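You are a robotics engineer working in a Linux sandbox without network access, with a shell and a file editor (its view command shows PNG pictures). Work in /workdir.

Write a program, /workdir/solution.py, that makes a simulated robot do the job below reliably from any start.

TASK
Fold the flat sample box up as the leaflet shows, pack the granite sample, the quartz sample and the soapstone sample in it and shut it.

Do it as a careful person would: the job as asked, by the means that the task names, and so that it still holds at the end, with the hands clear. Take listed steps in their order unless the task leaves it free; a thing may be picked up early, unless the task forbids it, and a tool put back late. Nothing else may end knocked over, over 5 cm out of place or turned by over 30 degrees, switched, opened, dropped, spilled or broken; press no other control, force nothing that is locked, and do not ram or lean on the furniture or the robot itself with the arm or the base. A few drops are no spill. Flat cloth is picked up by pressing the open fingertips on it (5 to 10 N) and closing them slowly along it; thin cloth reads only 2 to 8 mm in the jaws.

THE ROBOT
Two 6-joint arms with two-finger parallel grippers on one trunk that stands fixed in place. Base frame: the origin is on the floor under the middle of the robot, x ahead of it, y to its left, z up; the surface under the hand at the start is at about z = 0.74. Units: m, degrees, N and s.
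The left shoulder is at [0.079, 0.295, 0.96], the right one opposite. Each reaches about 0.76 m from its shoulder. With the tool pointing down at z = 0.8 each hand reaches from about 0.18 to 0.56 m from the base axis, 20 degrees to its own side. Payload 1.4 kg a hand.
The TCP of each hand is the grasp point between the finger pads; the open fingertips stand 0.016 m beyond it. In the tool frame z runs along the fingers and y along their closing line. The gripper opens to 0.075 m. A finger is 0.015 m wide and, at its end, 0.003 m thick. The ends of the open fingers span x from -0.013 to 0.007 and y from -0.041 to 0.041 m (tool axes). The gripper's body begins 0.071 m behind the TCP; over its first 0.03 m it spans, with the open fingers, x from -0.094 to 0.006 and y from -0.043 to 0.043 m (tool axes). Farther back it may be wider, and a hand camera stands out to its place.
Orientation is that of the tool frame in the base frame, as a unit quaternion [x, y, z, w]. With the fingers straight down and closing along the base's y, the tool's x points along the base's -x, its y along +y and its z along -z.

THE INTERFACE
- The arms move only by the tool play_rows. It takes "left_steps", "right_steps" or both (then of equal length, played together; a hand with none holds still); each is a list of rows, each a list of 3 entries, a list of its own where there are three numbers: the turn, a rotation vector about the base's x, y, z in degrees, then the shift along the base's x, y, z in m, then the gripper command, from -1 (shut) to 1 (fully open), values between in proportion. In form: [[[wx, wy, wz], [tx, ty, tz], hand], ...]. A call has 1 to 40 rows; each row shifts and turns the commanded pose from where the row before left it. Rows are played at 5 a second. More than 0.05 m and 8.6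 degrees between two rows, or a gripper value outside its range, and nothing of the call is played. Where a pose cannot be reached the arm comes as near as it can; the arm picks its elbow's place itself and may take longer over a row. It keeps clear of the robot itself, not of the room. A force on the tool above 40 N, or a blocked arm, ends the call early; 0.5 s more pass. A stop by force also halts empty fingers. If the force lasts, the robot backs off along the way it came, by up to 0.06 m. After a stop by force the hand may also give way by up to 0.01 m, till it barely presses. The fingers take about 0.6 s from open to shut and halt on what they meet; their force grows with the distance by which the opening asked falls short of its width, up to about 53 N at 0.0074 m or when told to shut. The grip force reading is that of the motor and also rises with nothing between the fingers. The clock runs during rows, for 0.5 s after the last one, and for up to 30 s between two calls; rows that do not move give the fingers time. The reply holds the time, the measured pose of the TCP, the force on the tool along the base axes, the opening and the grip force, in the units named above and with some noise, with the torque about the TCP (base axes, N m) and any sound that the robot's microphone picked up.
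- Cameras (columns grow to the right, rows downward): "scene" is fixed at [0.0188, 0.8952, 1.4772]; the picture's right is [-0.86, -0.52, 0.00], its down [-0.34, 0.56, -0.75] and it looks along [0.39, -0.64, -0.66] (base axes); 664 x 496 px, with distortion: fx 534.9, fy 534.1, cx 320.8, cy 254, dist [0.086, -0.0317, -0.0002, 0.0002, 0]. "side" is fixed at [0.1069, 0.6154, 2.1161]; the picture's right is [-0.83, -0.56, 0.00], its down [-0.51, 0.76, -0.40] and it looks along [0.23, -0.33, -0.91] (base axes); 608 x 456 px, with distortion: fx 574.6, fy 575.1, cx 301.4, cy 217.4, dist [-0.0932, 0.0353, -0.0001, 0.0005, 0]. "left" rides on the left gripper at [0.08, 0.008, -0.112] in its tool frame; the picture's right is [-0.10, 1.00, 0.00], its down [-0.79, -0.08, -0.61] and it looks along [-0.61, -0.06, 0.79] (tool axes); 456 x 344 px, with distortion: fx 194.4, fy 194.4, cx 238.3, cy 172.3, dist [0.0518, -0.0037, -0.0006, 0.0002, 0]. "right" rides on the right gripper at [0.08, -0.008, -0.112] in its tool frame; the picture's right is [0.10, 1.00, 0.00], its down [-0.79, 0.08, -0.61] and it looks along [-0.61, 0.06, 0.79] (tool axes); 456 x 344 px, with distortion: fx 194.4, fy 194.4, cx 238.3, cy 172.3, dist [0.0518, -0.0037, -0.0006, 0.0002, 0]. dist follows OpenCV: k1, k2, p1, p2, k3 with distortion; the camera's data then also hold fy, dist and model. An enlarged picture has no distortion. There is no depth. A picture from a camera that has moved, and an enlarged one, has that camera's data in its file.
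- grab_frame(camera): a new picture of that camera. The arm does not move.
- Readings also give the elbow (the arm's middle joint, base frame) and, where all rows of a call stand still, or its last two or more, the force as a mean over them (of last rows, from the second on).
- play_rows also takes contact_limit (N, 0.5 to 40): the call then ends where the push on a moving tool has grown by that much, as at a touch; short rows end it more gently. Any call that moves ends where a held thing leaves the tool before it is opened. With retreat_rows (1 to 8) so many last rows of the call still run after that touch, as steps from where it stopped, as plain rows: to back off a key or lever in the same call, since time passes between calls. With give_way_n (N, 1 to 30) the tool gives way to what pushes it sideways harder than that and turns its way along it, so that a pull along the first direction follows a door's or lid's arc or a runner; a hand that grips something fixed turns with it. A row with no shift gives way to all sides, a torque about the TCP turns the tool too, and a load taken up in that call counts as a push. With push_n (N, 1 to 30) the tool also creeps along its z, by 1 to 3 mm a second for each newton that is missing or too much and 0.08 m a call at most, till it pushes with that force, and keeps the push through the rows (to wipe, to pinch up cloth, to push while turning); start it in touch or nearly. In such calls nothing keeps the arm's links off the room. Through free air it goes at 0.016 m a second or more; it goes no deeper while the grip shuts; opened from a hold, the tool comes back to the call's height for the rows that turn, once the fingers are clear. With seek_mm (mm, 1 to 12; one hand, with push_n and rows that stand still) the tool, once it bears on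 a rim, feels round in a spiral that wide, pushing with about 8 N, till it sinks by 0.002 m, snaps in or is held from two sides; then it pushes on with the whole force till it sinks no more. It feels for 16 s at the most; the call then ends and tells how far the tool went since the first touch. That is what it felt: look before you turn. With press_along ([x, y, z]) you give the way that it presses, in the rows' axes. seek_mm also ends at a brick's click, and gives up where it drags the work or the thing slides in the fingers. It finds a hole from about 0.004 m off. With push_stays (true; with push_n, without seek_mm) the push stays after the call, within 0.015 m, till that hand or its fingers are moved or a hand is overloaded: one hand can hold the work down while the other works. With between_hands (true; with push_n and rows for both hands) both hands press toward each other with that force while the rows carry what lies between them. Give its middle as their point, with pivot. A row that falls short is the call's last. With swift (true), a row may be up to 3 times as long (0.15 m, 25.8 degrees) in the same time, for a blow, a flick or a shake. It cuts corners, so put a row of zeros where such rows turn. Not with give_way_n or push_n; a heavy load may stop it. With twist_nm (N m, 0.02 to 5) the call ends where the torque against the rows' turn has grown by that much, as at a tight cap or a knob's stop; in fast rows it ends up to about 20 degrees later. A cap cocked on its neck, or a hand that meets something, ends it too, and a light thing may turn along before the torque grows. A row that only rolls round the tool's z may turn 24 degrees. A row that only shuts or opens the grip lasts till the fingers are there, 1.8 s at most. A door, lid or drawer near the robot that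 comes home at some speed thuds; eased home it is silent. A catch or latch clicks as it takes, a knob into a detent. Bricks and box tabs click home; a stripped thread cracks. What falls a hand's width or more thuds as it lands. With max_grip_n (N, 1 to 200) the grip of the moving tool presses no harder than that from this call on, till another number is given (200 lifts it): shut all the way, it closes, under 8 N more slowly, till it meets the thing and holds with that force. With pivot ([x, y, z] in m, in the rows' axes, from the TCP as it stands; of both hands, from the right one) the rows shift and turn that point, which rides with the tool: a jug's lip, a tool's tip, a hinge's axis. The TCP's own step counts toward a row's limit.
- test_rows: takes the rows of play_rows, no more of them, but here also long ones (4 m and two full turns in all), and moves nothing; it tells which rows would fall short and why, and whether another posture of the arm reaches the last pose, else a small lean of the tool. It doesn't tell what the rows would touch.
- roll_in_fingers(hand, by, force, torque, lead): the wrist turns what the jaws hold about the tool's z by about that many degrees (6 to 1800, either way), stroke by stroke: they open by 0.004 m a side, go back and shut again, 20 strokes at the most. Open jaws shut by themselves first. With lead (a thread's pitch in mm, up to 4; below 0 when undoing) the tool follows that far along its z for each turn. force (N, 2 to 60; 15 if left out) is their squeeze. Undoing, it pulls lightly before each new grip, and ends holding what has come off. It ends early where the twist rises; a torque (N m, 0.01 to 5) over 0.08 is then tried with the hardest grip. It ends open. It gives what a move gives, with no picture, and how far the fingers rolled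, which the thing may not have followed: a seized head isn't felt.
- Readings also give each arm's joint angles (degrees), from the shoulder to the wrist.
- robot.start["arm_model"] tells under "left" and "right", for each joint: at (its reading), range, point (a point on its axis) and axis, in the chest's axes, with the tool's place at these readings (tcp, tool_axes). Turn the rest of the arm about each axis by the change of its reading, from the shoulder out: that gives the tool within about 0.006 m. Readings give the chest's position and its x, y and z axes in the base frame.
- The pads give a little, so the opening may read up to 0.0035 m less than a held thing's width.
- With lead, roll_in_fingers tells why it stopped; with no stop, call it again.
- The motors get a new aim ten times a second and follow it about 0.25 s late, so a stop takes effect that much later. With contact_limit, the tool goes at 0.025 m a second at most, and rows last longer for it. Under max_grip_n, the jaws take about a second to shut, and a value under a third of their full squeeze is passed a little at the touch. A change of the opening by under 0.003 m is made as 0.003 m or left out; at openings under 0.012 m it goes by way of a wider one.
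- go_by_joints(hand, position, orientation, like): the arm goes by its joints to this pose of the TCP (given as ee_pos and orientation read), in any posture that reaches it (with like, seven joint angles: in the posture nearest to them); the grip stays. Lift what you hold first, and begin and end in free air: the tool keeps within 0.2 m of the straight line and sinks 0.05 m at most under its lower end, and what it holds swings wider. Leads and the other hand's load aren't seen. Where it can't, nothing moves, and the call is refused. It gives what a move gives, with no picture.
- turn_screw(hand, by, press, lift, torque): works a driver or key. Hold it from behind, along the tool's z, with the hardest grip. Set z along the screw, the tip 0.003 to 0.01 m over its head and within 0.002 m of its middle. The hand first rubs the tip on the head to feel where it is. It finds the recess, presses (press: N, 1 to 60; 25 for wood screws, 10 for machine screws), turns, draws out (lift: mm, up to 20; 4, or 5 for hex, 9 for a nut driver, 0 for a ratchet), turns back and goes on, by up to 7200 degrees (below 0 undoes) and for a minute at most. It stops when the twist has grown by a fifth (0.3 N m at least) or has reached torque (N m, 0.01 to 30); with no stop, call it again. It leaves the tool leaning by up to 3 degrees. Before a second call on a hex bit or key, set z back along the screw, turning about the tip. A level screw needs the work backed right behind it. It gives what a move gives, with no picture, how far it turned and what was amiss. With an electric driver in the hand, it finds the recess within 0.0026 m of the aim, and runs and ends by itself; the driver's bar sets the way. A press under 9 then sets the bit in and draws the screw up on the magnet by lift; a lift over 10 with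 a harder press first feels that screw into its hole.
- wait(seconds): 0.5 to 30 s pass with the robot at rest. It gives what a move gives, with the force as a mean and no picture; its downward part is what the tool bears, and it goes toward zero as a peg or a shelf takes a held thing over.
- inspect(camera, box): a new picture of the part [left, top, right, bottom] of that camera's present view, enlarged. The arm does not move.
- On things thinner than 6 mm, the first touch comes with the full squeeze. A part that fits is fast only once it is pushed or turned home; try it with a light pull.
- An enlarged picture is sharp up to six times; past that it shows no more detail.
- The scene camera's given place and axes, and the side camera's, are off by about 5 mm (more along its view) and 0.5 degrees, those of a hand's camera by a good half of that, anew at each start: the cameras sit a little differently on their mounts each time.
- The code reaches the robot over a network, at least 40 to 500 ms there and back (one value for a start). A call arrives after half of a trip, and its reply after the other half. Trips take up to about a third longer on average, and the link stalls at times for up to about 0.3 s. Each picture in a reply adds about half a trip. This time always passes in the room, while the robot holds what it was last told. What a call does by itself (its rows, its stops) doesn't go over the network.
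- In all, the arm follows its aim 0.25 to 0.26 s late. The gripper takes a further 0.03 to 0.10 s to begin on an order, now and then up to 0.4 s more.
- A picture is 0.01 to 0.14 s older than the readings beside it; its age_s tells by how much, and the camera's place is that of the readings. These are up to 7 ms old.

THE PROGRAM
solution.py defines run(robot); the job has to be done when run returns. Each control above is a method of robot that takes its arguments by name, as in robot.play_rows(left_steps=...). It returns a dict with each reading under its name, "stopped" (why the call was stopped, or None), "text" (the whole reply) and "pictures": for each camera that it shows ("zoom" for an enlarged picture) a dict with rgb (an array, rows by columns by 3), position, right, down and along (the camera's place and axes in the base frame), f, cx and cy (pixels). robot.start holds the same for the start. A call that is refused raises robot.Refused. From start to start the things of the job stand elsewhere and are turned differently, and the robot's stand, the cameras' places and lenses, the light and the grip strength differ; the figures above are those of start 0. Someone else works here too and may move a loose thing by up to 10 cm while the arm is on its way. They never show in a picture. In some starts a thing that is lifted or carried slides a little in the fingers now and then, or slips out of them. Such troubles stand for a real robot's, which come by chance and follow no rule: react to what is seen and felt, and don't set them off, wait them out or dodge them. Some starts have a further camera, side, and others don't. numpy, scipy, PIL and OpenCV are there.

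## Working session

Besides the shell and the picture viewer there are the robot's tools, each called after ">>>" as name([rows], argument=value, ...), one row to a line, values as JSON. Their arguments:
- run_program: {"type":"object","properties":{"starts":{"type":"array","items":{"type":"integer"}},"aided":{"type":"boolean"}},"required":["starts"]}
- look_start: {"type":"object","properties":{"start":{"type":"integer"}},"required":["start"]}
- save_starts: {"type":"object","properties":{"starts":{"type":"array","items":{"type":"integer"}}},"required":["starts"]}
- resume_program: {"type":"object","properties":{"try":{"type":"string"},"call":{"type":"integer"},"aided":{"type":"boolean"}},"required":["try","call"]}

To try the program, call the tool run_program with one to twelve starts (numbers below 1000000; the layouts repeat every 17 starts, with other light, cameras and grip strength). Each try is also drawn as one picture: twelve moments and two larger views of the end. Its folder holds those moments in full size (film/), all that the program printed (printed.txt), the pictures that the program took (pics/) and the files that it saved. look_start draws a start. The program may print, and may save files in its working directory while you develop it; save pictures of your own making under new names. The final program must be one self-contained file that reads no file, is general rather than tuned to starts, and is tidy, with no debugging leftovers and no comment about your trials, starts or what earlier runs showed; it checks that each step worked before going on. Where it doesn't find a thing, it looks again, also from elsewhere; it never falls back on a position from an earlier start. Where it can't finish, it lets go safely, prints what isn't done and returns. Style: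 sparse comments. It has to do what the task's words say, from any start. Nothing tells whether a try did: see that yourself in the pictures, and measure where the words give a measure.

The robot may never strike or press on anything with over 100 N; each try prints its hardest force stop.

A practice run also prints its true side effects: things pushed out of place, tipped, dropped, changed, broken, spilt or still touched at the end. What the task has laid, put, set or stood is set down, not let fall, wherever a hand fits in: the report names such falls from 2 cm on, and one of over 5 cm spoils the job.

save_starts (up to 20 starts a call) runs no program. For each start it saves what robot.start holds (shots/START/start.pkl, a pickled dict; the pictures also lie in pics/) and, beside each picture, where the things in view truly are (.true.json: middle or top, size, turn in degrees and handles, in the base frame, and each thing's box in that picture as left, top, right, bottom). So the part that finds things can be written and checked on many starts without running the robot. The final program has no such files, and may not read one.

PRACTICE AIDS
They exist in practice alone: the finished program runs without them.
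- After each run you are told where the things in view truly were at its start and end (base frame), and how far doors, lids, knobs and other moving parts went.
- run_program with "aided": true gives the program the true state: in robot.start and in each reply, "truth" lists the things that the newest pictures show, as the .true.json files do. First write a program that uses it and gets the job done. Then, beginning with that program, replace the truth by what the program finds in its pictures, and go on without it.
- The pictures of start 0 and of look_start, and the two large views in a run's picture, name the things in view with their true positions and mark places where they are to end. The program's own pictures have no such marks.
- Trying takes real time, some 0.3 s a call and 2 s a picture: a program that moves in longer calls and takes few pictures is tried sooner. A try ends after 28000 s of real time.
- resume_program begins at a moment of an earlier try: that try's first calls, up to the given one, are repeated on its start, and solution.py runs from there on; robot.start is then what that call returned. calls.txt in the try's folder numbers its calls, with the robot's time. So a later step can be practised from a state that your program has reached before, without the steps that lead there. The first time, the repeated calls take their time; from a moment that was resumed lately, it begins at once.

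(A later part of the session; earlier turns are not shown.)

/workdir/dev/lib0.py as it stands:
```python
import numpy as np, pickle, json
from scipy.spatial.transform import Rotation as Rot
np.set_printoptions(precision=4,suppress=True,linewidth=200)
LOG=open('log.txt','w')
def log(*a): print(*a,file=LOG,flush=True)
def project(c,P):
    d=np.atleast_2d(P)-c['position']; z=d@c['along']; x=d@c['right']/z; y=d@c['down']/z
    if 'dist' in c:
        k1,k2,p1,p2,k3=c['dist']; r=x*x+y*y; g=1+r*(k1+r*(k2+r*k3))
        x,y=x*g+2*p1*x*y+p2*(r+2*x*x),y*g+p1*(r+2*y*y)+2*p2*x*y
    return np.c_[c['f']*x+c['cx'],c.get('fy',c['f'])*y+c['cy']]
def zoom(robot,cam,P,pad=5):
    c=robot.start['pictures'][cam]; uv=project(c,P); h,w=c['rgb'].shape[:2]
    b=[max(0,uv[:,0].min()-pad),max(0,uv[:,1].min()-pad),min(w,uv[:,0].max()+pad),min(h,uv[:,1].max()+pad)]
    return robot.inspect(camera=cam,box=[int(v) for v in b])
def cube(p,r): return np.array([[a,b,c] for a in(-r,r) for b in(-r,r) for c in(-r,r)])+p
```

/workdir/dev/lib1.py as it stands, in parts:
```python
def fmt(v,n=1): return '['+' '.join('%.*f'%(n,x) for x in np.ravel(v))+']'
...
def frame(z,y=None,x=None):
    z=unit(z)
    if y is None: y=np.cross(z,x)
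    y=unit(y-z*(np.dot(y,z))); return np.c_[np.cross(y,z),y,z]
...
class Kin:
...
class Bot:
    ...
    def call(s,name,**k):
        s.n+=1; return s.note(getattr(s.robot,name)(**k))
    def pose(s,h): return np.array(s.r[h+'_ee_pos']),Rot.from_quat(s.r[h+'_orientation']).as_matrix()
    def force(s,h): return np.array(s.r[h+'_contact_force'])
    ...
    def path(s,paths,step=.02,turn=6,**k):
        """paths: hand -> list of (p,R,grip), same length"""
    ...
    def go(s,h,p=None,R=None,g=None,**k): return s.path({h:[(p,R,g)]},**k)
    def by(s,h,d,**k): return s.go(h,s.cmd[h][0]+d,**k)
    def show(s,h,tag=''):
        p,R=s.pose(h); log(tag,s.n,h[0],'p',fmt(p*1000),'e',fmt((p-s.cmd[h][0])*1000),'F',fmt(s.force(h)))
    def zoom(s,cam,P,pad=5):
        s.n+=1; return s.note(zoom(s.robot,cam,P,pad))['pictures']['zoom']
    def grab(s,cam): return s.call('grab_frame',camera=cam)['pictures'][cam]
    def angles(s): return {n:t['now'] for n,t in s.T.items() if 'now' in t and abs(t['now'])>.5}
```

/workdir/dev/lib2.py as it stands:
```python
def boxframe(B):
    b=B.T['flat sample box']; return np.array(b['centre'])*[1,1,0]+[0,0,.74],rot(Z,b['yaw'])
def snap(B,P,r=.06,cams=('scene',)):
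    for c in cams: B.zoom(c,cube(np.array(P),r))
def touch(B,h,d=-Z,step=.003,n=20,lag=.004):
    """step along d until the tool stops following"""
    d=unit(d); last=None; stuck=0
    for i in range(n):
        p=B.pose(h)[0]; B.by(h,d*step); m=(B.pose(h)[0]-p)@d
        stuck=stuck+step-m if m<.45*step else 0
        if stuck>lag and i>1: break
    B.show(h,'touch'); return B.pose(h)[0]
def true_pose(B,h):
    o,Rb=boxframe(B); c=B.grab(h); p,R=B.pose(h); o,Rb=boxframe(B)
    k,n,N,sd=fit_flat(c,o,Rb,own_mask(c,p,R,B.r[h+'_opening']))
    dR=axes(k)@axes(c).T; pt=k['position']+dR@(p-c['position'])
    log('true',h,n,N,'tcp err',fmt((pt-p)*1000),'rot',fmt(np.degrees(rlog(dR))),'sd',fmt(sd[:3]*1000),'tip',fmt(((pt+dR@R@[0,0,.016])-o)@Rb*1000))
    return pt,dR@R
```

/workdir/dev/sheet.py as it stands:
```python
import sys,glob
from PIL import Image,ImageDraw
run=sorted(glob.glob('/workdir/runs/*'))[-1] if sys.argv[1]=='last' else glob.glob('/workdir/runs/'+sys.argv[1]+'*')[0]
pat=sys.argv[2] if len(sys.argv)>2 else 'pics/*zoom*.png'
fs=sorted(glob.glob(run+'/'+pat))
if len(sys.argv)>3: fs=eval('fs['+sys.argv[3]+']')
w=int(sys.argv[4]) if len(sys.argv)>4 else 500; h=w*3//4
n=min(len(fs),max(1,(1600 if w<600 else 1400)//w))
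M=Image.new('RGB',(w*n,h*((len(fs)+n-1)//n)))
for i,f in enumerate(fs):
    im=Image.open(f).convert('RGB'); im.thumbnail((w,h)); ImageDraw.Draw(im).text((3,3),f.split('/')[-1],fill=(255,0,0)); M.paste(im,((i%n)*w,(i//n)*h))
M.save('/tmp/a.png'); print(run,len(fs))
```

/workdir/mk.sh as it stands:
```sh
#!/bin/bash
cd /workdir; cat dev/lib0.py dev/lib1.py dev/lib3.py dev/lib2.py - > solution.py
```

View /tmp/a.png

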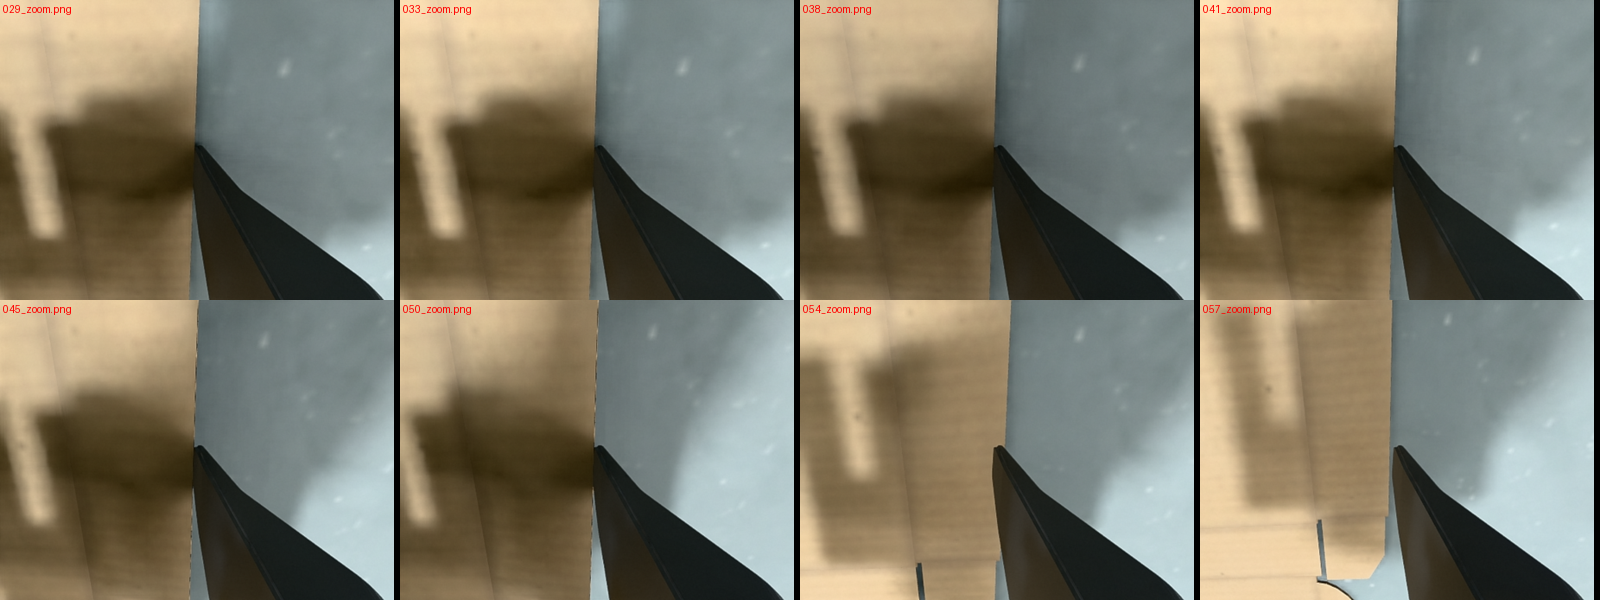

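```bash
cd /workdir; ./mk.sh <<'E'
def run(robot):
    B=Bot(robot); K=Kin(robot.start,'left')
    o,Rb=boxframe(B); W=lambda u,v,z: o+Rb@[u,v,z]; U,V,_=Rb.T
    Rt=lambda a: frame(-Z*np.cos(np.radians(a))+U*np.sin(np.radians(a)),-U)
    G=lambda w: w/.0375-1
    def at(I,a,w): return I-Rt(a)@[0,-w/2,.016],Rt(a),G(w)
    def look(t=''):
        B.call('inspect',camera='left',box=[120,50,360,230]); B.zoom('side',cube(W(0,0,0),.13)); B.show('left'); log(t,B.angles(),B.T['flat sample box']['centre'],B.r['left_opening'],B.r['left_gripper_force'])
    B.path({'left':[at(W(-.07,0,.1),3,.075)],'right':[([.3,-.2,.95],None,1)]})
    B.go('left',*at(W(-.07,0,.014),3,.075)); touch(B,'left'); B.by('left',-Z*.006); look()
    I=B.cmd['left'][0]+Rt(3)@[0,-.0375,.016]-U*.007
    B.go('left',*at(I,3,.061)); B.go('left'); look()
    d=.018; L=.043
    for th in (8,15,22,30,38,45,52,60):
        t=np.radians(th); E=np.array([L*np.cos(t)+d,L*np.sin(t)])
        B.go('left',*at(I,-np.degrees(np.arctan2(E[1],E[0])),np.linalg.norm(E)-.0015),turn=3)
        if th in(15,30,45,60): look(th)
    B.go('left',g=1); look(); B.by('left',Z*.05); look()
E
```

```text
(no output)
```

>>> run_program(starts=[12], aided=true)

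```text
start 12: the program ran to its end; ended at 35 s after 38 calls; force stops 0; side effects: none; picture: runs/009_start12/film.png
truly, at the start (base frame, m): flat sample box middle [0.352, 0.138, 0.741], turned -81.0 degrees; granite sample middle [0.375, -0.08, 0.764], turned -4.0 degrees; flat sample box inside top [0.354, 0.138, 0.743], turned -81.0 degrees; quartz sample middle [0.453, -0.089, 0.764], turned -9.0 degrees; soapstone sample middle [0.53, -0.097, 0.764], turned -5.0 degrees; stone sample board middle [0.453, -0.089, 0.747], turned -6.0 degrees; flat sample box right front ear middle [0.268, 0.004, 0.741], turned to 0.0 degrees (shut 90.0, open 0.0); flat sample box right side middle [0.371, 0.021, 0.741], turned to 0.0 degrees (shut 90.0, open 0.0); flat sample box front wall middle [0.25, 0.121, 0.741], turned to -0.0 degrees (shut 90.0, open 0.0); flat sample box wall top middle [0.226, 0.117, 0.741], turned to -0.0 degrees (shut 90.0, open 0.0); flat sample box inner wall middle [0.202, 0.113, 0.741], turned to -0.0 degrees (shut 90.0, open 0.0); flat sample box left side middle [0.333, 0.254, 0.741], turned to 0.0 degrees (shut 90.0, open 0.0); flat sample box right back ear middle [0.473, 0.038, 0.741], turned to 0.0 degrees (shut 90.0, open 0.0); flat sample box left front ear middle [0.229, 0.237, 0.741], turned to 0.0 degrees (shut 90.0, open 0.0); flat sample box back wall middle [0.454, 0.154, 0.741], turned to -0.0 degrees (shut 90.0, open 0.0); flat sample box left back ear middle [0.435, 0.27, 0.741], turned to 0.0 degrees (shut 90.0, open 0.0)
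truly, at the end (base frame, m): flat sample box middle [0.352, 0.14, 0.742], turned -81.0 degrees; granite sample middle [0.375, -0.08, 0.764], turned -4.0 degrees; flat sample box inside top [0.353, 0.141, 0.743], turned -81.0 degrees; quartz sample middle [0.453, -0.089, 0.764], turned -9.0 degrees; soapstone sample middle [0.53, -0.097, 0.764], turned -5.0 degrees; flat sample box left side middle [0.333, 0.257, 0.742], turned to 1.0 degrees (shut 90.0, open 0.0); flat sample box left back ear middle [0.434, 0.273, 0.742], turned to 0.0 degrees (shut 90.0, open 0.0); flat sample box left front ear middle [0.229, 0.24, 0.742], turned to 0.0 degrees (shut 90.0, open 0.0); flat sample box back wall middle [0.454, 0.157, 0.742], turned to 0.0 degrees (shut 90.0, open 0.0); flat sample box front wall middle [0.25, 0.124, 0.742], turned to 0.0 degrees (shut 90.0, open 0.0); flat sample box wall top middle [0.225, 0.12, 0.742], turned to 0.0 degrees (shut 90.0, open 0.0); flat sample box inner wall middle [0.201, 0.116, 0.742], turned to 0.0 degrees (shut 90.0, open 0.0); flat sample box left lid wing middle [0.536, 0.28, 0.742], turned to 0.0 degrees (shut 90.0, open 0.0); flat sample box right side middle [0.37, 0.024, 0.742], turned to 0.0 degrees (shut 90.0, open 0.0); flat sample box lid middle [0.551, 0.172, 0.741], turned to -0.0 degrees (shut 90.0, open 0.0); flat sample box right back ear middle [0.472, 0.04, 0.742], turned to 0.0 degrees (shut 90.0, open 0.0)
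truly, parts that move: flat sample box right front ear turns from 90 (shut) to 0 (open) degrees: 0 at the start, 0 to 0 on the way, 0 at the end; flat sample box right side turns from 90 (shut) to 0 (open) degrees: 0 at the start, 0 to 0 on the way, 0 at the end; flat sample box front wall turns from 90 (shut) to 0 (open) degrees: -0 at the start, -0 to -0 on the way, 0 at the end; flat sample box wall top turns from 90 (shut) to 0 (open) degrees: -0 at the start, -0 to -0 on the way, 0 at the end; flat sample box inner wall turns from 90 (shut) to 0 (open) degrees: -0 at the start, -0 to -0 on the way, 0 at the end; flat sample box left side turns from 90 (shut) to 0 (open) degrees: 0 at the start, 0 to 1 on the way, 1 at the end; flat sample box right back ear turns from 90 (shut) to 0 (open) degrees: 0 at the start, 0 to 0 on the way, 0 at the end; flat sample box left front ear turns from 90 (shut) to 0 (open) degrees: 0 at the start, 0 to 0 on the way, 0 at the end
```

```bash
cd /workdir; python3 dev/sheet.py last 'pics/*zoom*.png' : 400; cat $(ls -d runs/* | tail -1)/log.txt
```

```text
/workdir/runs/009_start12 16
touch 9 l p [337.7 245.6 756.7] e [2.6 0.6 9.7] F [-1.2 -1.3 6.2]
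 12 l p [337.7 245.6 756.2] e [2.6 0.6 15.2] F [-2.5 -0.3 10.9]
 {} [0.352, 0.138, 0.741] 0.075 0.1
 16 l p [337.4 247.7 755.8] e [2.3 2.7 14.4] F [0.0 -0.8 11.3]
 {} [0.352, 0.14, 0.741] 0.061 1.2
 20 l p [337.9 242.1 762.5] e [2.0 2.3 14.3] F [-2.7 3.1 8.9]
15 {'left side': 1.0} [0.352, 0.14, 0.741] 0.0607 0.0
 24 l p [338.4 236.9 767.1] e [1.7 2.0 14.7] F [-4.3 1.5 8.7]
30 {'left side': 1.0} [0.352, 0.14, 0.741] 0.0575 0.1
 28 l p [338.5 231.3 771.5] e [0.9 2.4 16.1] F [-1.6 1.2 7.0]
45 {'left side': 1.0} [0.352, 0.14, 0.741] 0.0575 0.1
 32 l p [339.5 225.0 773.5] e [0.8 2.8 16.8] F [-0.8 1.5 5.5]
60 {'left side': 1.0} [0.352, 0.141, 0.741] 0.0541 0.0
 35 l p [339.0 230.7 781.7] e [0.3 8.5 25.0] F [0.1 0.7 2.6]
 {'left side': 1.0} [0.352, 0.14, 0.741] 0.0747 0.0
 38 l p [339.6 225.3 803.4] e [0.9 3.1 -3.3] F [3.2 -1.7 -2.0]
 {'left side': 1.0} [0.352, 0.14, 0.742] 0.075 0.0
```

View /tmp/a.png

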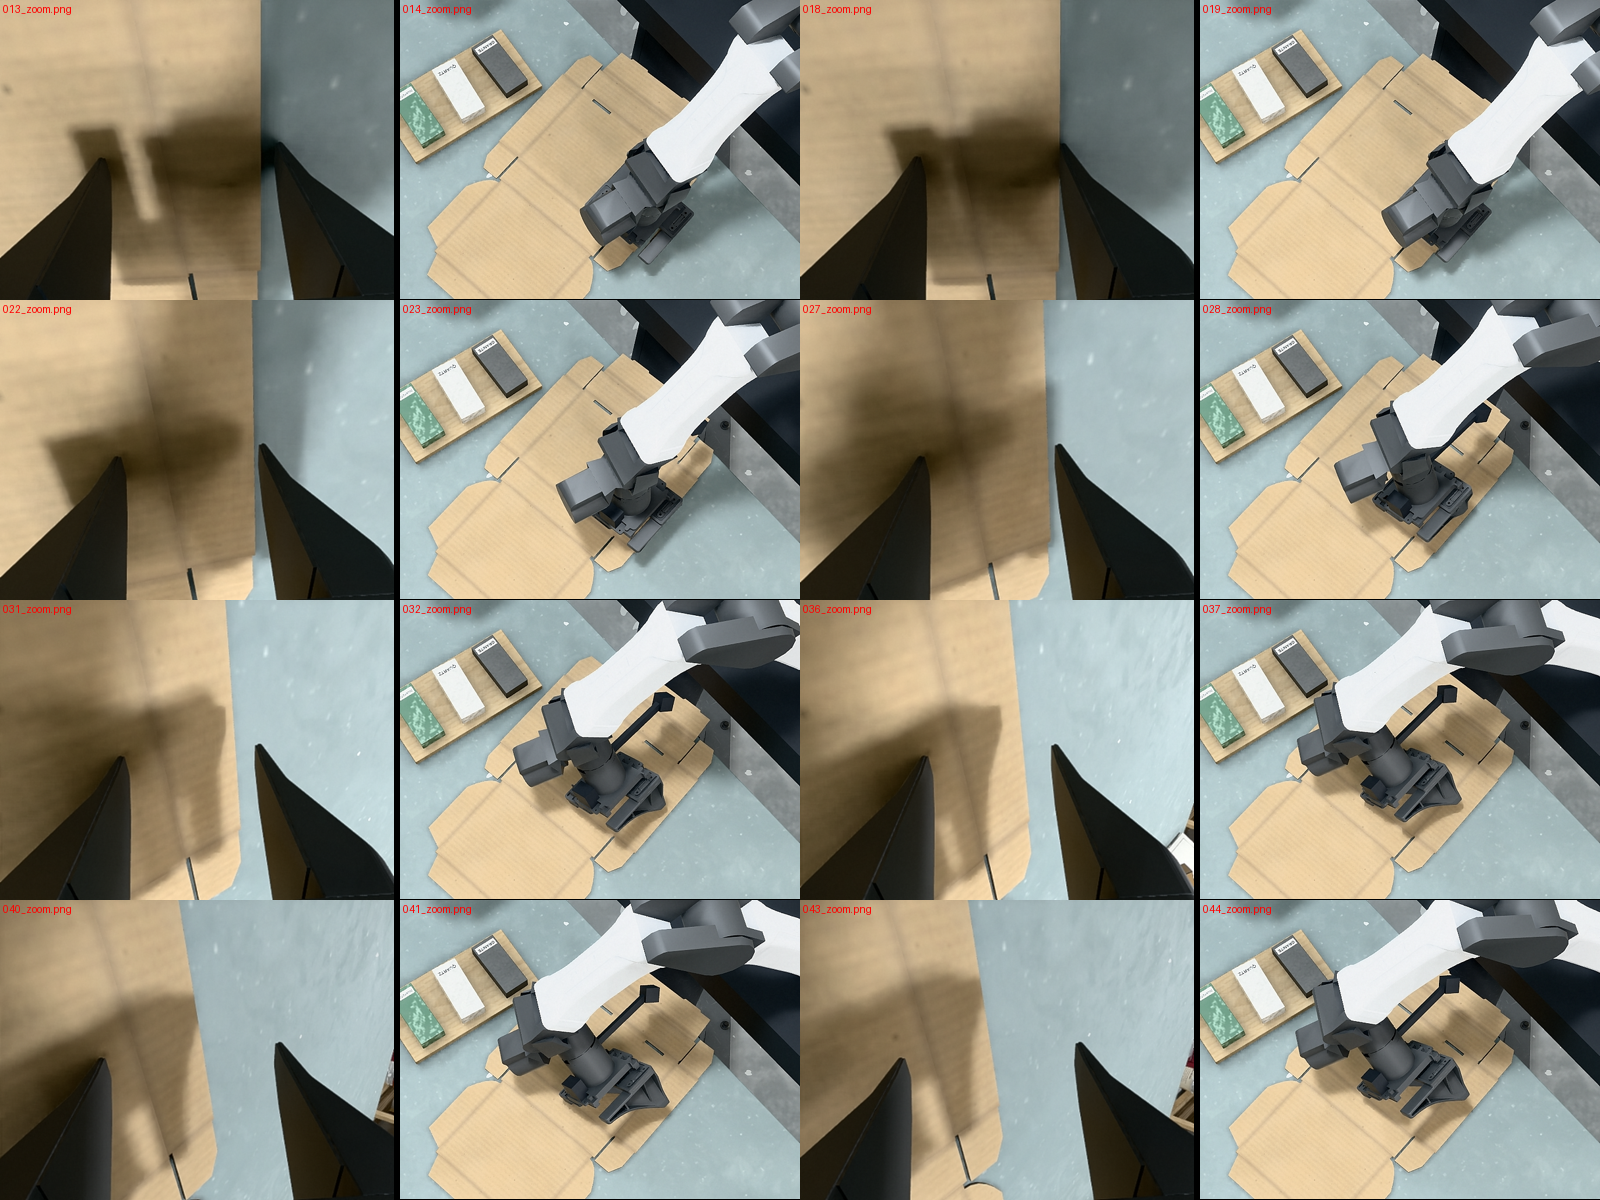

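```bash
cd /workdir; ./mk.sh <<'E'
def run(robot):
    B=Bot(robot); K=Kin(robot.start,'left')
    o,Rb=boxframe(B); W=lambda u,v,z: o+Rb@[u,v,z]; U,V,_=Rb.T
    Rt=lambda a: frame(-Z*np.cos(np.radians(a))+U*np.sin(np.radians(a)),-U)
    G=lambda w: w/.0375-1
    def at(I,a,w): return I-Rt(a)@[0,-w/2,.016],Rt(a),G(w)
    def look(t=''):
        B.call('inspect',camera='left',box=[120,50,360,230]); B.grab('side'); B.show('left'); log(t,B.angles(),B.T['flat sample box']['centre'],B.r['left_opening'],B.r['left_gripper_force'])
    B.path({'left':[at(W(-.07,0,.1),2,.075)],'right':[([.3,-.2,.95],None,1)]})
    B.go('left',*at(W(-.07,0,.014),2,.075)); touch(B,'left'); B.by('left',-Z*.008)
    I=B.cmd['left'][0]+Rt(2)@[0,-.0375,.016]-U*.005
    B.go('left',*at(I,2,.065)[:2],-1,max_grip_n=6); B.go('left'); look()
    for a in (-2,-6,-10,-14,-18,-22,-26,-30):
        B.go('left',*at(I,a,B.r['left_opening'])[:2],turn=2); look(a)
    B.go('left',g=1); look(); B.by('left',Z*.05); look()
E
```

```text
(no output)
```

>>> run_program(starts=[12], aided=true)

```text
start 12: the program ran to its end; ended at 42 s after 44 calls; force stops 0; side effects: none; picture: runs/010_start12/film.png
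truly, at the start (base frame, m): flat sample box middle [0.352, 0.138, 0.741], turned -81.0 degrees; granite sample middle [0.375, -0.08, 0.764], turned -4.0 degrees; flat sample box inside top [0.354, 0.138, 0.743], turned -81.0 degrees; quartz sample middle [0.453, -0.089, 0.764], turned -9.0 degrees; soapstone sample middle [0.53, -0.097, 0.764], turned -5.0 degrees; stone sample board middle [0.453, -0.089, 0.747], turned -6.0 degrees; flat sample box right front ear middle [0.268, 0.004, 0.741], turned to 0.0 degrees (shut 90.0, open 0.0); flat sample box right side middle [0.371, 0.021, 0.741], turned to 0.0 degrees (shut 90.0, open 0.0); flat sample box front wall middle [0.25, 0.121, 0.741], turned to -0.0 degrees (shut 90.0, open 0.0); flat sample box wall top middle [0.226, 0.117, 0.741], turned to -0.0 degrees (shut 90.0, open 0.0); flat sample box inner wall middle [0.202, 0.113, 0.741], turned to -0.0 degrees (shut 90.0, open 0.0); flat sample box left side middle [0.333, 0.254, 0.741], turned to 0.0 degrees (shut 90.0, open 0.0); flat sample box right back ear middle [0.473, 0.038, 0.741], turned to 0.0 degrees (shut 90.0, open 0.0); flat sample box left front ear middle [0.229, 0.237, 0.741], turned to 0.0 degrees (shut 90.0, open 0.0); flat sample box back wall middle [0.454, 0.154, 0.741], turned to -0.0 degrees (shut 90.0, open 0.0); flat sample box left back ear middle [0.435, 0.27, 0.741], turned to 0.0 degrees (shut 90.0, open 0.0)
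truly, at the end (base frame, m): flat sample box middle [0.349, 0.134, 0.742], turned -80.0 degrees; granite sample middle [0.375, -0.08, 0.764], turned -4.0 degrees; flat sample box inside top [0.35, 0.135, 0.743], turned -80.0 degrees; quartz sample middle [0.453, -0.089, 0.764], turned -9.0 degrees; soapstone sample middle [0.53, -0.097, 0.764], turned -5.0 degrees; flat sample box left side middle [0.329, 0.251, 0.742], turned to 0.1 degrees (shut 90.0, open 0.0); flat sample box left back ear middle [0.431, 0.268, 0.742], turned to 0.1 degrees (shut 90.0, open 0.0); flat sample box left front ear middle [0.225, 0.233, 0.742], turned to 0.0 degrees (shut 90.0, open 0.0); flat sample box back wall middle [0.451, 0.152, 0.742], turned to -0.0 degrees (shut 90.0, open 0.0); flat sample box front wall middle [0.247, 0.117, 0.742], turned to 0.0 degrees (shut 90.0, open 0.0); flat sample box wall top middle [0.222, 0.113, 0.742], turned to -0.0 degrees (shut 90.0, open 0.0); flat sample box inner wall middle [0.198, 0.109, 0.742], turned to -0.0 degrees (shut 90.0, open 0.0); flat sample box right side middle [0.368, 0.018, 0.742], turned to 0.0 degrees (shut 90.0, open 0.0); flat sample box left lid wing middle [0.532, 0.275, 0.742], turned to 0.0 degrees (shut 90.0, open 0.0); flat sample box lid middle [0.547, 0.168, 0.741], turned to 0.0 degrees (shut 90.0, open 0.0); flat sample box right back ear middle [0.469, 0.035, 0.742], turned to 0.0 degrees (shut 90.0, open 0.0)
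truly, parts that move: flat sample box right front ear turns from 90 (shut) to 0 (open) degrees: 0 at the start, 0 to 0 on the way, 0 at the end; flat sample box right side turns from 90 (shut) to 0 (open) degrees: 0 at the start, 0 to 0 on the way, 0 at the end; flat sample box front wall turns from 90 (shut) to 0 (open) degrees: -0 at the start, -0 to -0 on the way, 0 at the end; flat sample box wall top turns from 90 (shut) to 0 (open) degrees: -0 at the start, -0 to -0 on the way, -0 at the end; flat sample box inner wall turns from 90 (shut) to 0 (open) degrees: -0 at the start, -0 to -0 on the way, -0 at the end; flat sample box left side turns from 90 (shut) to 0 (open) degrees: 0 at the start, 0 to 8.9 on the way, 0.1 at the end; flat sample box right back ear turns from 90 (shut) to 0 (open) degrees: 0 at the start, 0 to 0 on the way, 0 at the end; flat sample box left front ear turns from 90 (shut) to 0 (open) degrees: 0 at the start, 0 to 0 on the way, 0 at the end
```

```bash
cd /workdir; python3 dev/sheet.py last 'pics/*zoom*.png' : 400; cat $(ls -d runs/* | tail -1)/log.txt
```

```text
/workdir/runs/010_start12 11
touch 9 l p [337.1 244.5 756.1] e [2.0 -0.2 8.4] F [-0.2 0.2 6.4]
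 14 l p [337.5 244.4 755.7] e [2.4 -0.3 15.8] F [0.6 0.0 13.4]
 {} [0.352, 0.14, 0.741] 0.0674 5.4
 17 l p [337.2 242.8 756.7] e [2.1 -2.0 14.5] F [-3.0 3.3 12.2]
-2 {'left side': 2.6} [0.352, 0.14, 0.741] 0.0674 4.5
 20 l p [337.6 241.2 759.3] e [2.3 -2.3 14.9] F [-2.0 3.1 12.4]
-6 {'left side': 8.0} [0.353, 0.138, 0.741] 0.0672 3.4
 23 l p [338.8 236.4 760.2] e [3.3 -5.6 13.6] F [-2.5 0.1 11.3]
-10 {} [0.352, 0.143, 0.741] 0.0476 0.0
 26 l p [340.6 228.1 759.0] e [3.3 -3.0 12.7] F [-2.8 1.2 9.0]
-14 {} [0.351, 0.151, 0.741] 0.0175 0.1
 29 l p [341.3 223.0 756.6] e [1.6 7.6 13.7] F [-2.7 3.4 6.5]
-18 {} [0.351, 0.151, 0.741] 0.0 4.2
 32 l p [341.4 220.8 755.7] e [0.2 14.6 15.9] F [-1.8 4.8 7.5]
-22 {} [0.351, 0.151, 0.741] 0.0 4.0
 35 l p [341.0 220.0 755.5] e [-0.4 14.9 16.1] F [-2.1 4.3 6.5]
-26 {} [0.351, 0.151, 0.741] 0.0 4.3
 38 l p [340.6 219.0 755.1] e [-0.9 14.8 16.2] F [-1.7 3.9 5.7]
-30 {} [0.351, 0.151, 0.741] 0.0 4.0
 41 l p [338.7 240.1 777.0] e [-2.8 35.9 38.1] F [0.7 5.7 13.2]
 {} [0.349, 0.146, 0.741] 0.0741 0.1
 44 l p [335.0 211.2 784.9] e [-6.5 7.0 -4.0] F [0.7 -1.5 -0.9]
 {} [0.349, 0.134, 0.742] 0.075 0.0
```

View /tmp/a.png

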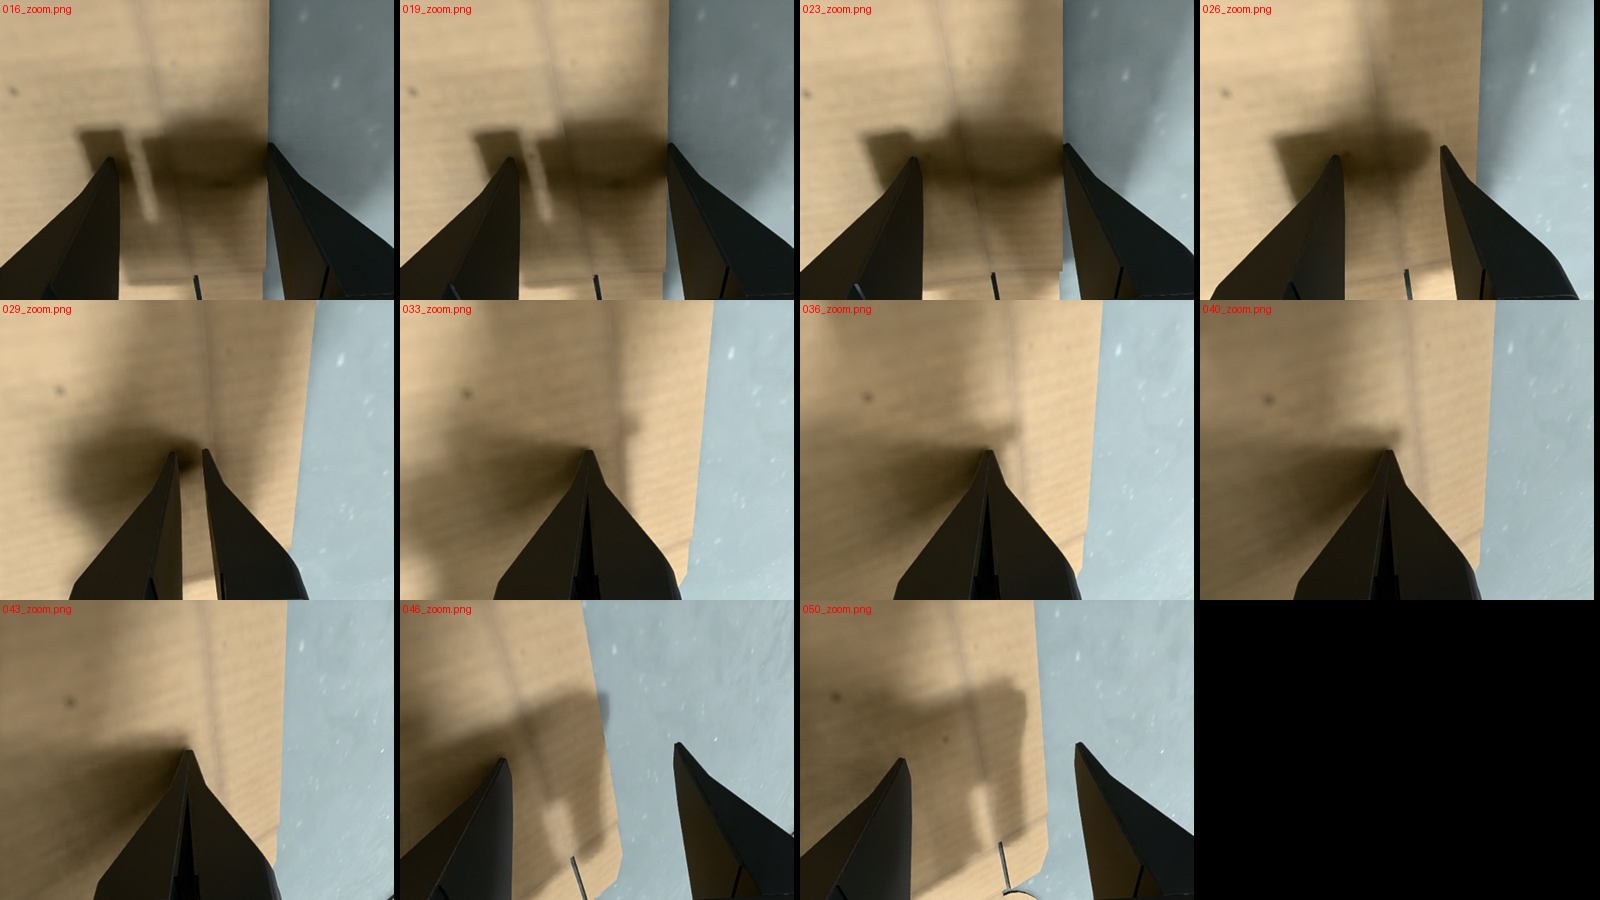

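```bash
cd /workdir; ./mk.sh <<'E'
def run(robot):
    B=Bot(robot); K=Kin(robot.start,'left')
    o,Rb=boxframe(B); W=lambda u,v,z: o+Rb@[u,v,z]; U,V,_=Rb.T
    Rt=lambda a: frame(-Z*np.cos(np.radians(a))+U*np.sin(np.radians(a)),-U)
    G=lambda w: w/.0375-1
    def at(O,a,w): return O-Rt(a)@[0,w/2,.016],Rt(a),G(w)
    def look(t=''):
        B.zoom('scene',cube(W(-.07,0,0.03),.1)); B.show('left'); log('   ',t,B.angles(),B.T['flat sample box']['centre'])
    B.path({'left':[at(W(-.146,0,.1),13,.03)],'right':[(W(.005,0,.12),Rt(-38),-1)]})
    B.path({'left':[at(W(-.146,0,.012),13,.03)],'right':[(W(.005,0,.026),Rt(-38),-1)]})
    for h in('right','left'): touch(B,h)
    B.by('right',-Z*.018); B.show('right')
    p=B.cmd['left'][0].copy(); p[2]=B.pose('left')[0][2]-.001; B.go('left',p)
    for i in range(12):
        B.by('left',U*.003)
        if (B.cmd['left'][0]-B.pose('left')[0])@U>.014: break
    look(); p0=B.pose('left')[0]; L=.043
    for th in range(5,76,5):
        t=np.radians(th); rad=-U*np.cos(t)+Z*np.sin(t); tan=U*np.sin(t)+Z*np.cos(t)
        B.go('left',p0+U*L+rad*(L-.015)+tan*.006)
        if th%15==0: look(th)
    B.go('left',p0+U*L+rad*(L+.012)); look('rel')
    H=p0+U*L+Rt(13)@[0,.015,.016]
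    for th in (90,120,145):
        B.go('left',*at(H-U*.07+Z*.07,35,0)); B.go('left',*at(H-U*.05+Z*.012,35,0))
        for t in np.radians(np.arange(30,th+1,5)):
            B.go('left',*at(H+(-U*np.cos(t)+Z*np.sin(t))*.032-(U*np.sin(t)+Z*np.cos(t))*.001,35,0))
        look(th); B.by('left',-U*.04+Z*.03); look('rel')
    B.call('wait',seconds=20); look('wait')
E
```

```text
(no output)
```

>>> run_program(starts=[12], aided=true)

```text
start 12: the program ran to its end; ended at 139 s after 118 calls; force stops 0; side effects: sample box is still touched; picture: runs/011_start12/film.png
truly, at the start (base frame, m): flat sample box middle [0.352, 0.138, 0.741], turned -81.0 degrees; granite sample middle [0.375, -0.08, 0.764], turned -4.0 degrees; flat sample box inside top [0.354, 0.138, 0.743], turned -81.0 degrees; quartz sample middle [0.453, -0.089, 0.764], turned -9.0 degrees; soapstone sample middle [0.53, -0.097, 0.764], turned -5.0 degrees; stone sample board middle [0.453, -0.089, 0.747], turned -6.0 degrees; flat sample box right front ear middle [0.268, 0.004, 0.741], turned to 0.0 degrees (shut 90.0, open 0.0); flat sample box right side middle [0.371, 0.021, 0.741], turned to 0.0 degrees (shut 90.0, open 0.0); flat sample box front wall middle [0.25, 0.121, 0.741], turned to -0.0 degrees (shut 90.0, open 0.0); flat sample box wall top middle [0.226, 0.117, 0.741], turned to -0.0 degrees (shut 90.0, open 0.0); flat sample box inner wall middle [0.202, 0.113, 0.741], turned to -0.0 degrees (shut 90.0, open 0.0); flat sample box left side middle [0.333, 0.254, 0.741], turned to 0.0 degrees (shut 90.0, open 0.0); flat sample box right back ear middle [0.473, 0.038, 0.741], turned to 0.0 degrees (shut 90.0, open 0.0); flat sample box left front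 ear middle [0.229, 0.237, 0.741], turned to 0.0 degrees (shut 90.0, open 0.0); flat sample box back wall middle [0.454, 0.154, 0.741], turned to -0.0 degrees (shut 90.0, open 0.0); flat sample box left back ear middle [0.435, 0.27, 0.741], turned to 0.0 degrees (shut 90.0, open 0.0)
truly, at the end (base frame, m): flat sample box middle [0.353, 0.146, 0.741], turned -81.0 degrees; granite sample middle [0.375, -0.08, 0.764], turned -4.0 degrees; flat sample box inside top [0.355, 0.147, 0.743], turned -81.0 degrees; quartz sample middle [0.453, -0.089, 0.764], turned -9.0 degrees; soapstone sample middle [0.53, -0.097, 0.764], turned -5.0 degrees; flat sample box left side middle [0.334, 0.263, 0.742], turned to 0.2 degrees (shut 90.0, open 0.0); flat sample box back wall middle [0.455, 0.163, 0.741], turned to 0.0 degrees (shut 90.0, open 0.0); flat sample box right side middle [0.373, 0.03, 0.742], turned to 0.0 degrees (shut 90.0, open 0.0); flat sample box front wall middle [0.251, 0.13, 0.742], turned to 0.0 degrees (shut 90.0, open 0.0); flat sample box left back ear middle [0.435, 0.279, 0.742], turned to 0.0 degrees (shut 90.0, open 0.0); flat sample box left front ear middle [0.23, 0.246, 0.742], turned to 0.0 degrees (shut 90.0, open 0.0); flat sample box right back ear middle [0.474, 0.047, 0.742], turned to 0.0 degrees (shut 90.0, open 0.0); flat sample box wall top middle [0.227, 0.125, 0.742], turned to -0.0 degrees (shut 90.0, open 0.0); flat sample box right front ear middle [0.269, 0.013, 0.742], turned to -0.0 degrees (shut 90.0, open 0.0); flat sample box inner wall middle [0.203, 0.122, 0.741], turned to -0.0 degrees (shut 90.0, open 0.0); flat sample box lid middle [0.552, 0.179, 0.741], turned to -0.0 degrees (shut 90.0, open 0.0)
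truly, parts that move: flat sample box right front ear turns from 90 (shut) to 0 (open) degrees: 0 at the start, 0 to 0 on the way, -0 at the end; flat sample box right side turns from 90 (shut) to 0 (open) degrees: 0 at the start, 0 to 0 on the way, 0 at the end; flat sample box front wall turns from 90 (shut) to 0 (open) degrees: -0 at the start, -0 to -0 on the way, 0 at the end; flat sample box wall top turns from 90 (shut) to 0 (open) degrees: -0 at the start, -0 to -0 on the way, -0 at the end; flat sample box inner wall turns from 90 (shut) to 0 (open) degrees: -0 at the start, -0 to -0 on the way, -0 at the end; flat sample box left side turns from 90 (shut) to 0 (open) degrees: 0 at the start, 0 to 7.5 on the way, 0.2 at the end; flat sample box right back ear turns from 90 (shut) to 0 (open) degrees: 0 at the start, 0 to 0 on the way, 0 at the end; flat sample box left front ear turns from 90 (shut) to 0 (open) degrees: 0 at the start, 0 to 0 on the way, 0 at the end
```

```bash
cd /workdir; python3 dev/sheet.py last 'pics/*zoom*.png' : 400; cat $(ls -d runs/* | tail -1)/log.txt
```

```text
/workdir/runs/011_start12 14
touch 7 r p [356.6 134.2 763.5] e [3.8 1.1 12.5] F [-2.4 -3.0 3.6]
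touch 14 l p [333.5 272.5 758.1] e [2.6 1.2 8.1] F [-1.3 0.5 6.7]
 15 r p [357.8 138.7 762.1] e [5.0 5.6 29.1] F [-4.2 -4.7 7.2]
 23 l p [333.9 268.8 758.0] e [0.2 15.3 0.9] F [-0.9 4.7 4.4]
     {} [0.353, 0.144, 0.741]
 27 l p [333.2 267.0 761.8] e [-3.4 15.5 -9.2] F [-0.3 5.6 -4.6]
    15 {'left side': 3.9} [0.353, 0.144, 0.741]
 31 l p [333.6 250.9 770.8] e [-3.7 3.6 -6.4] F [-1.0 -0.4 -3.1]
    30 {} [0.353, 0.144, 0.741]
 35 l p [334.8 245.3 776.8] e [-3.4 3.6 -5.2] F [1.6 0.7 -2.6]
    45 {} [0.353, 0.144, 0.741]
 39 l p [335.9 238.1 779.8] e [-3.3 3.1 -5.4] F [-0.6 0.2 -1.1]
    60 {} [0.353, 0.144, 0.741]
 43 l p [337.0 231.6 781.2] e [-3.4 3.8 -5.4] F [-0.4 0.5 -2.4]
    75 {} [0.353, 0.144, 0.741]
 45 l p [335.6 240.5 805.0] e [-2.8 0.1 -6.1] F [0.0 -0.2 -2.4]
    rel {} [0.353, 0.144, 0.741]
 61 l p [335.8 250.0 780.0] e [-1.5 2.7 -4.1] F [2.6 2.1 -2.0]
    90 {} [0.353, 0.145, 0.741]
 63 l p [327.6 284.9 808.5] e [-3.5 -1.9 -5.6] F [0.2 -0.4 -1.9]
    rel {} [0.353, 0.145, 0.741]
 85 l p [339.8 233.7 779.5] e [-0.0 2.4 -0.9] F [1.7 0.6 -0.8]
    120 {} [0.353, 0.145, 0.741]
 87 l p [329.9 268.9 805.0] e [-3.7 -1.9 -5.4] F [1.8 -0.1 -2.8]
    rel {} [0.353, 0.145, 0.741]
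 114 l p [343.0 223.7 774.1] e [1.5 2.7 2.8] F [-0.3 0.3 0.1]
    145 {} [0.353, 0.146, 0.741]
 116 l p [331.3 260.4 797.3] e [-3.9 -0.1 -4.0] F [-0.6 -0.3 -2.0]
    rel {} [0.353, 0.146, 0.741]
 118 l p [332.7 261.1 798.1] e [-2.5 0.6 -3.2] F [0.4 -1.5 -2.3]
    wait {} [0.353, 0.146, 0.741]
```

View /tmp/a.png

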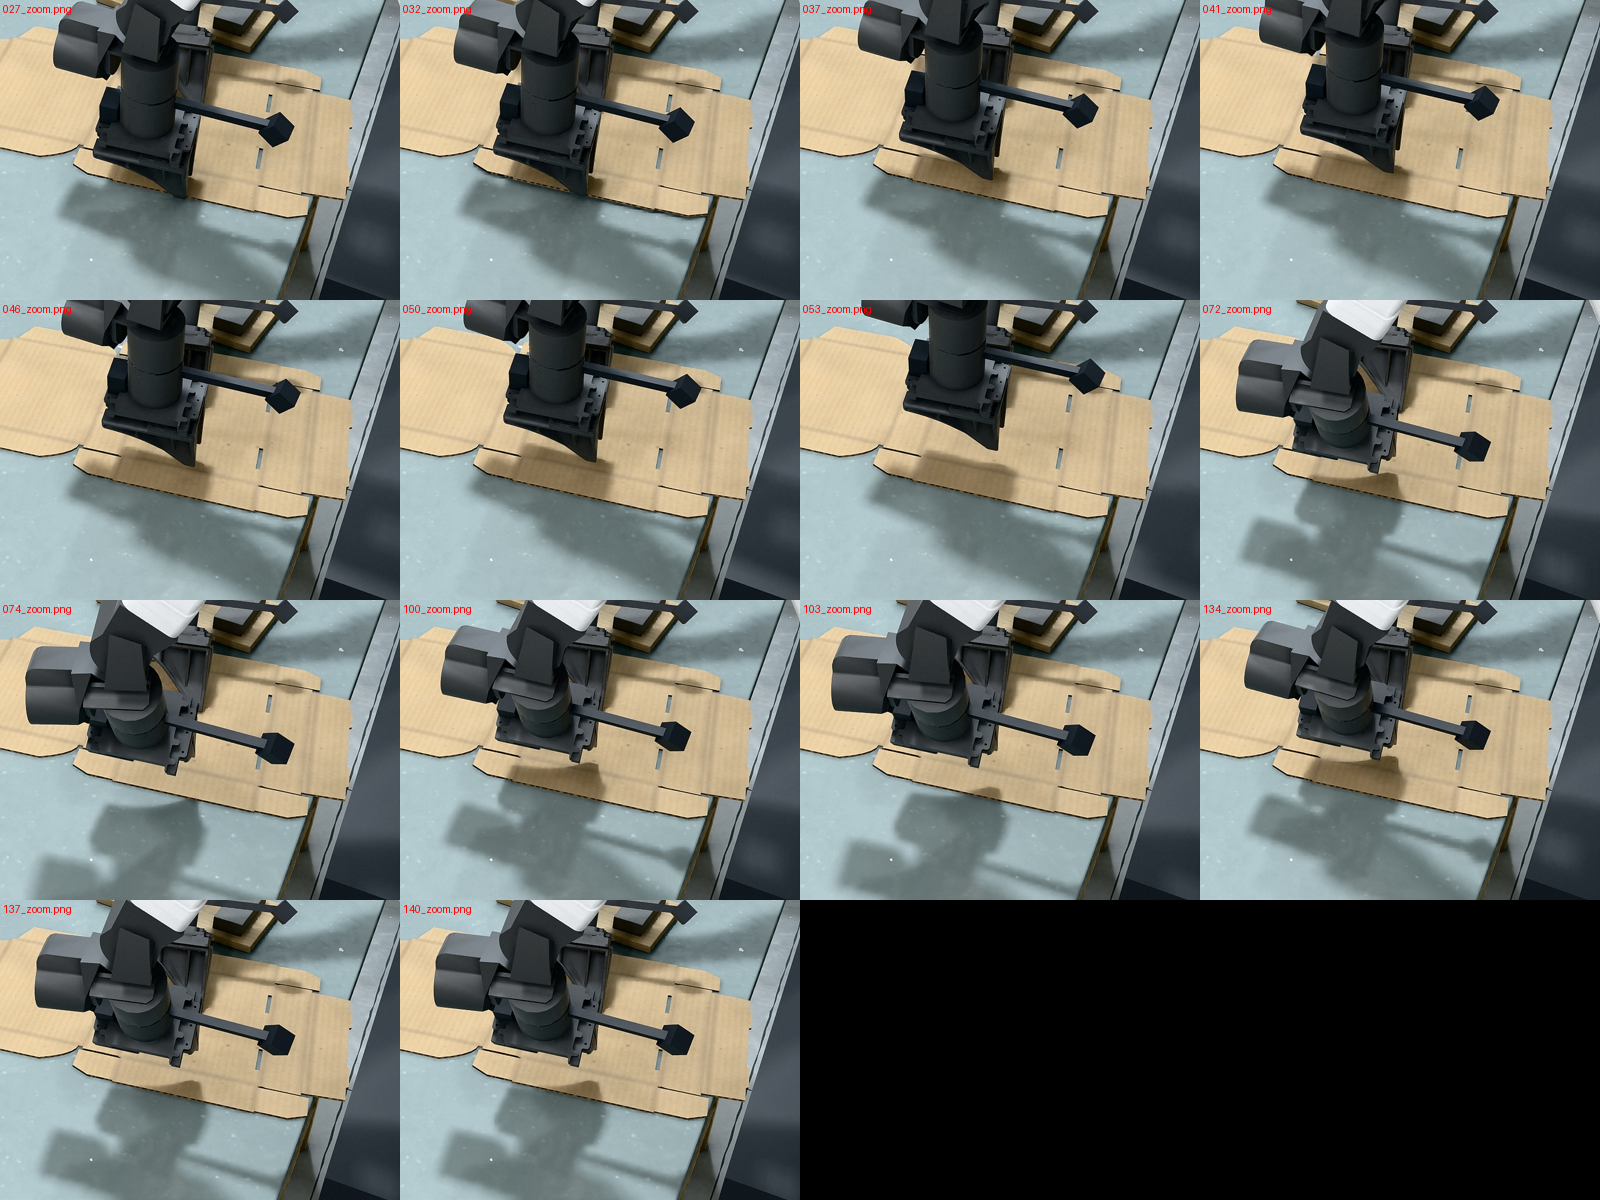

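```bash
cd /workdir; ./mk.sh <<'E'
def run(robot):
    B=Bot(robot); K=Kin(robot.start,'left')
    o,Rb=boxframe(B); W=lambda u,v,z: o+Rb@[u,v,z]; U,V,_=Rb.T
    Rt=lambda a: frame(-Z*np.cos(np.radians(a))+U*np.sin(np.radians(a)),-U)
    G=lambda w: w/.0375-1
    def at(O,a,w): return O-Rt(a)@[0,w/2,.016],Rt(a),G(w)
    def look(t=''):
        B.zoom('scene',cube(W(-.07,0,0.03),.1)); log(t,'p',fmt((B.pose('left')[0]-p0)@Rb*1000),'F',fmt(B.force('left')@Rb),B.angles(),B.T['flat sample box']['centre']); return B.angles().get('left side',0)
    B.path({'left':[at(W(-.148,0,.1),13,.03)],'right':[(W(.0,0,.12),Rt(-30),-1)]})
    B.path({'left':[at(W(-.148,0,.012),13,.03)],'right':[(W(.0,0,.026),Rt(-30),-1)]})
    for h in('right','left'): touch(B,h)
    B.by('right',-Z*.04); B.show('right')
    p=B.cmd['left'][0].copy(); p[2]=B.pose('left')[0][2]-.001; B.go('left',p)
    for i in range(15):
        B.by('left',U*.004)
        if (B.cmd['left'][0]-B.pose('left')[0])@U>.032: break
    p0=B.pose('left')[0]; L=.043; look(); B.show('right')
    for i in range(30):
        d=B.pose('left')[0]-p0-U*L; t=max(0,np.arctan2(d@Z,-d@U))
        rad=-U*np.cos(t)+Z*np.sin(t); tan=U*np.sin(t)+Z*np.cos(t)
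        B.go('left',B.pose('left')[0]-rad*.03*(1-.5*np.sin(t))+tan*min(.004+.002*i,.014))
        a=look(i)
        if a>70 or (i>4 and a<1): break
    if a<1: return
    B.go('left',B.pose('left')[0]+rad*.012); look('rel')
    H=p0+U*L+Rt(13)@[0,.015,.016]
    for th in (90,120,145):
        B.go('left',*at(H-U*.07+Z*.07,35,0)); B.go('left',*at(H-U*.05+Z*.012,35,0))
        B.path({'left':[at(H+(-U*np.cos(t)+Z*np.sin(t))*.032,35,0) for t in np.radians(np.arange(30,th+1,5))]})
        look(th); B.by('left',-U*.04+Z*.03); look('rel')
    B.call('wait',seconds=20); look('wait')
E
```

```text
(no output)
```

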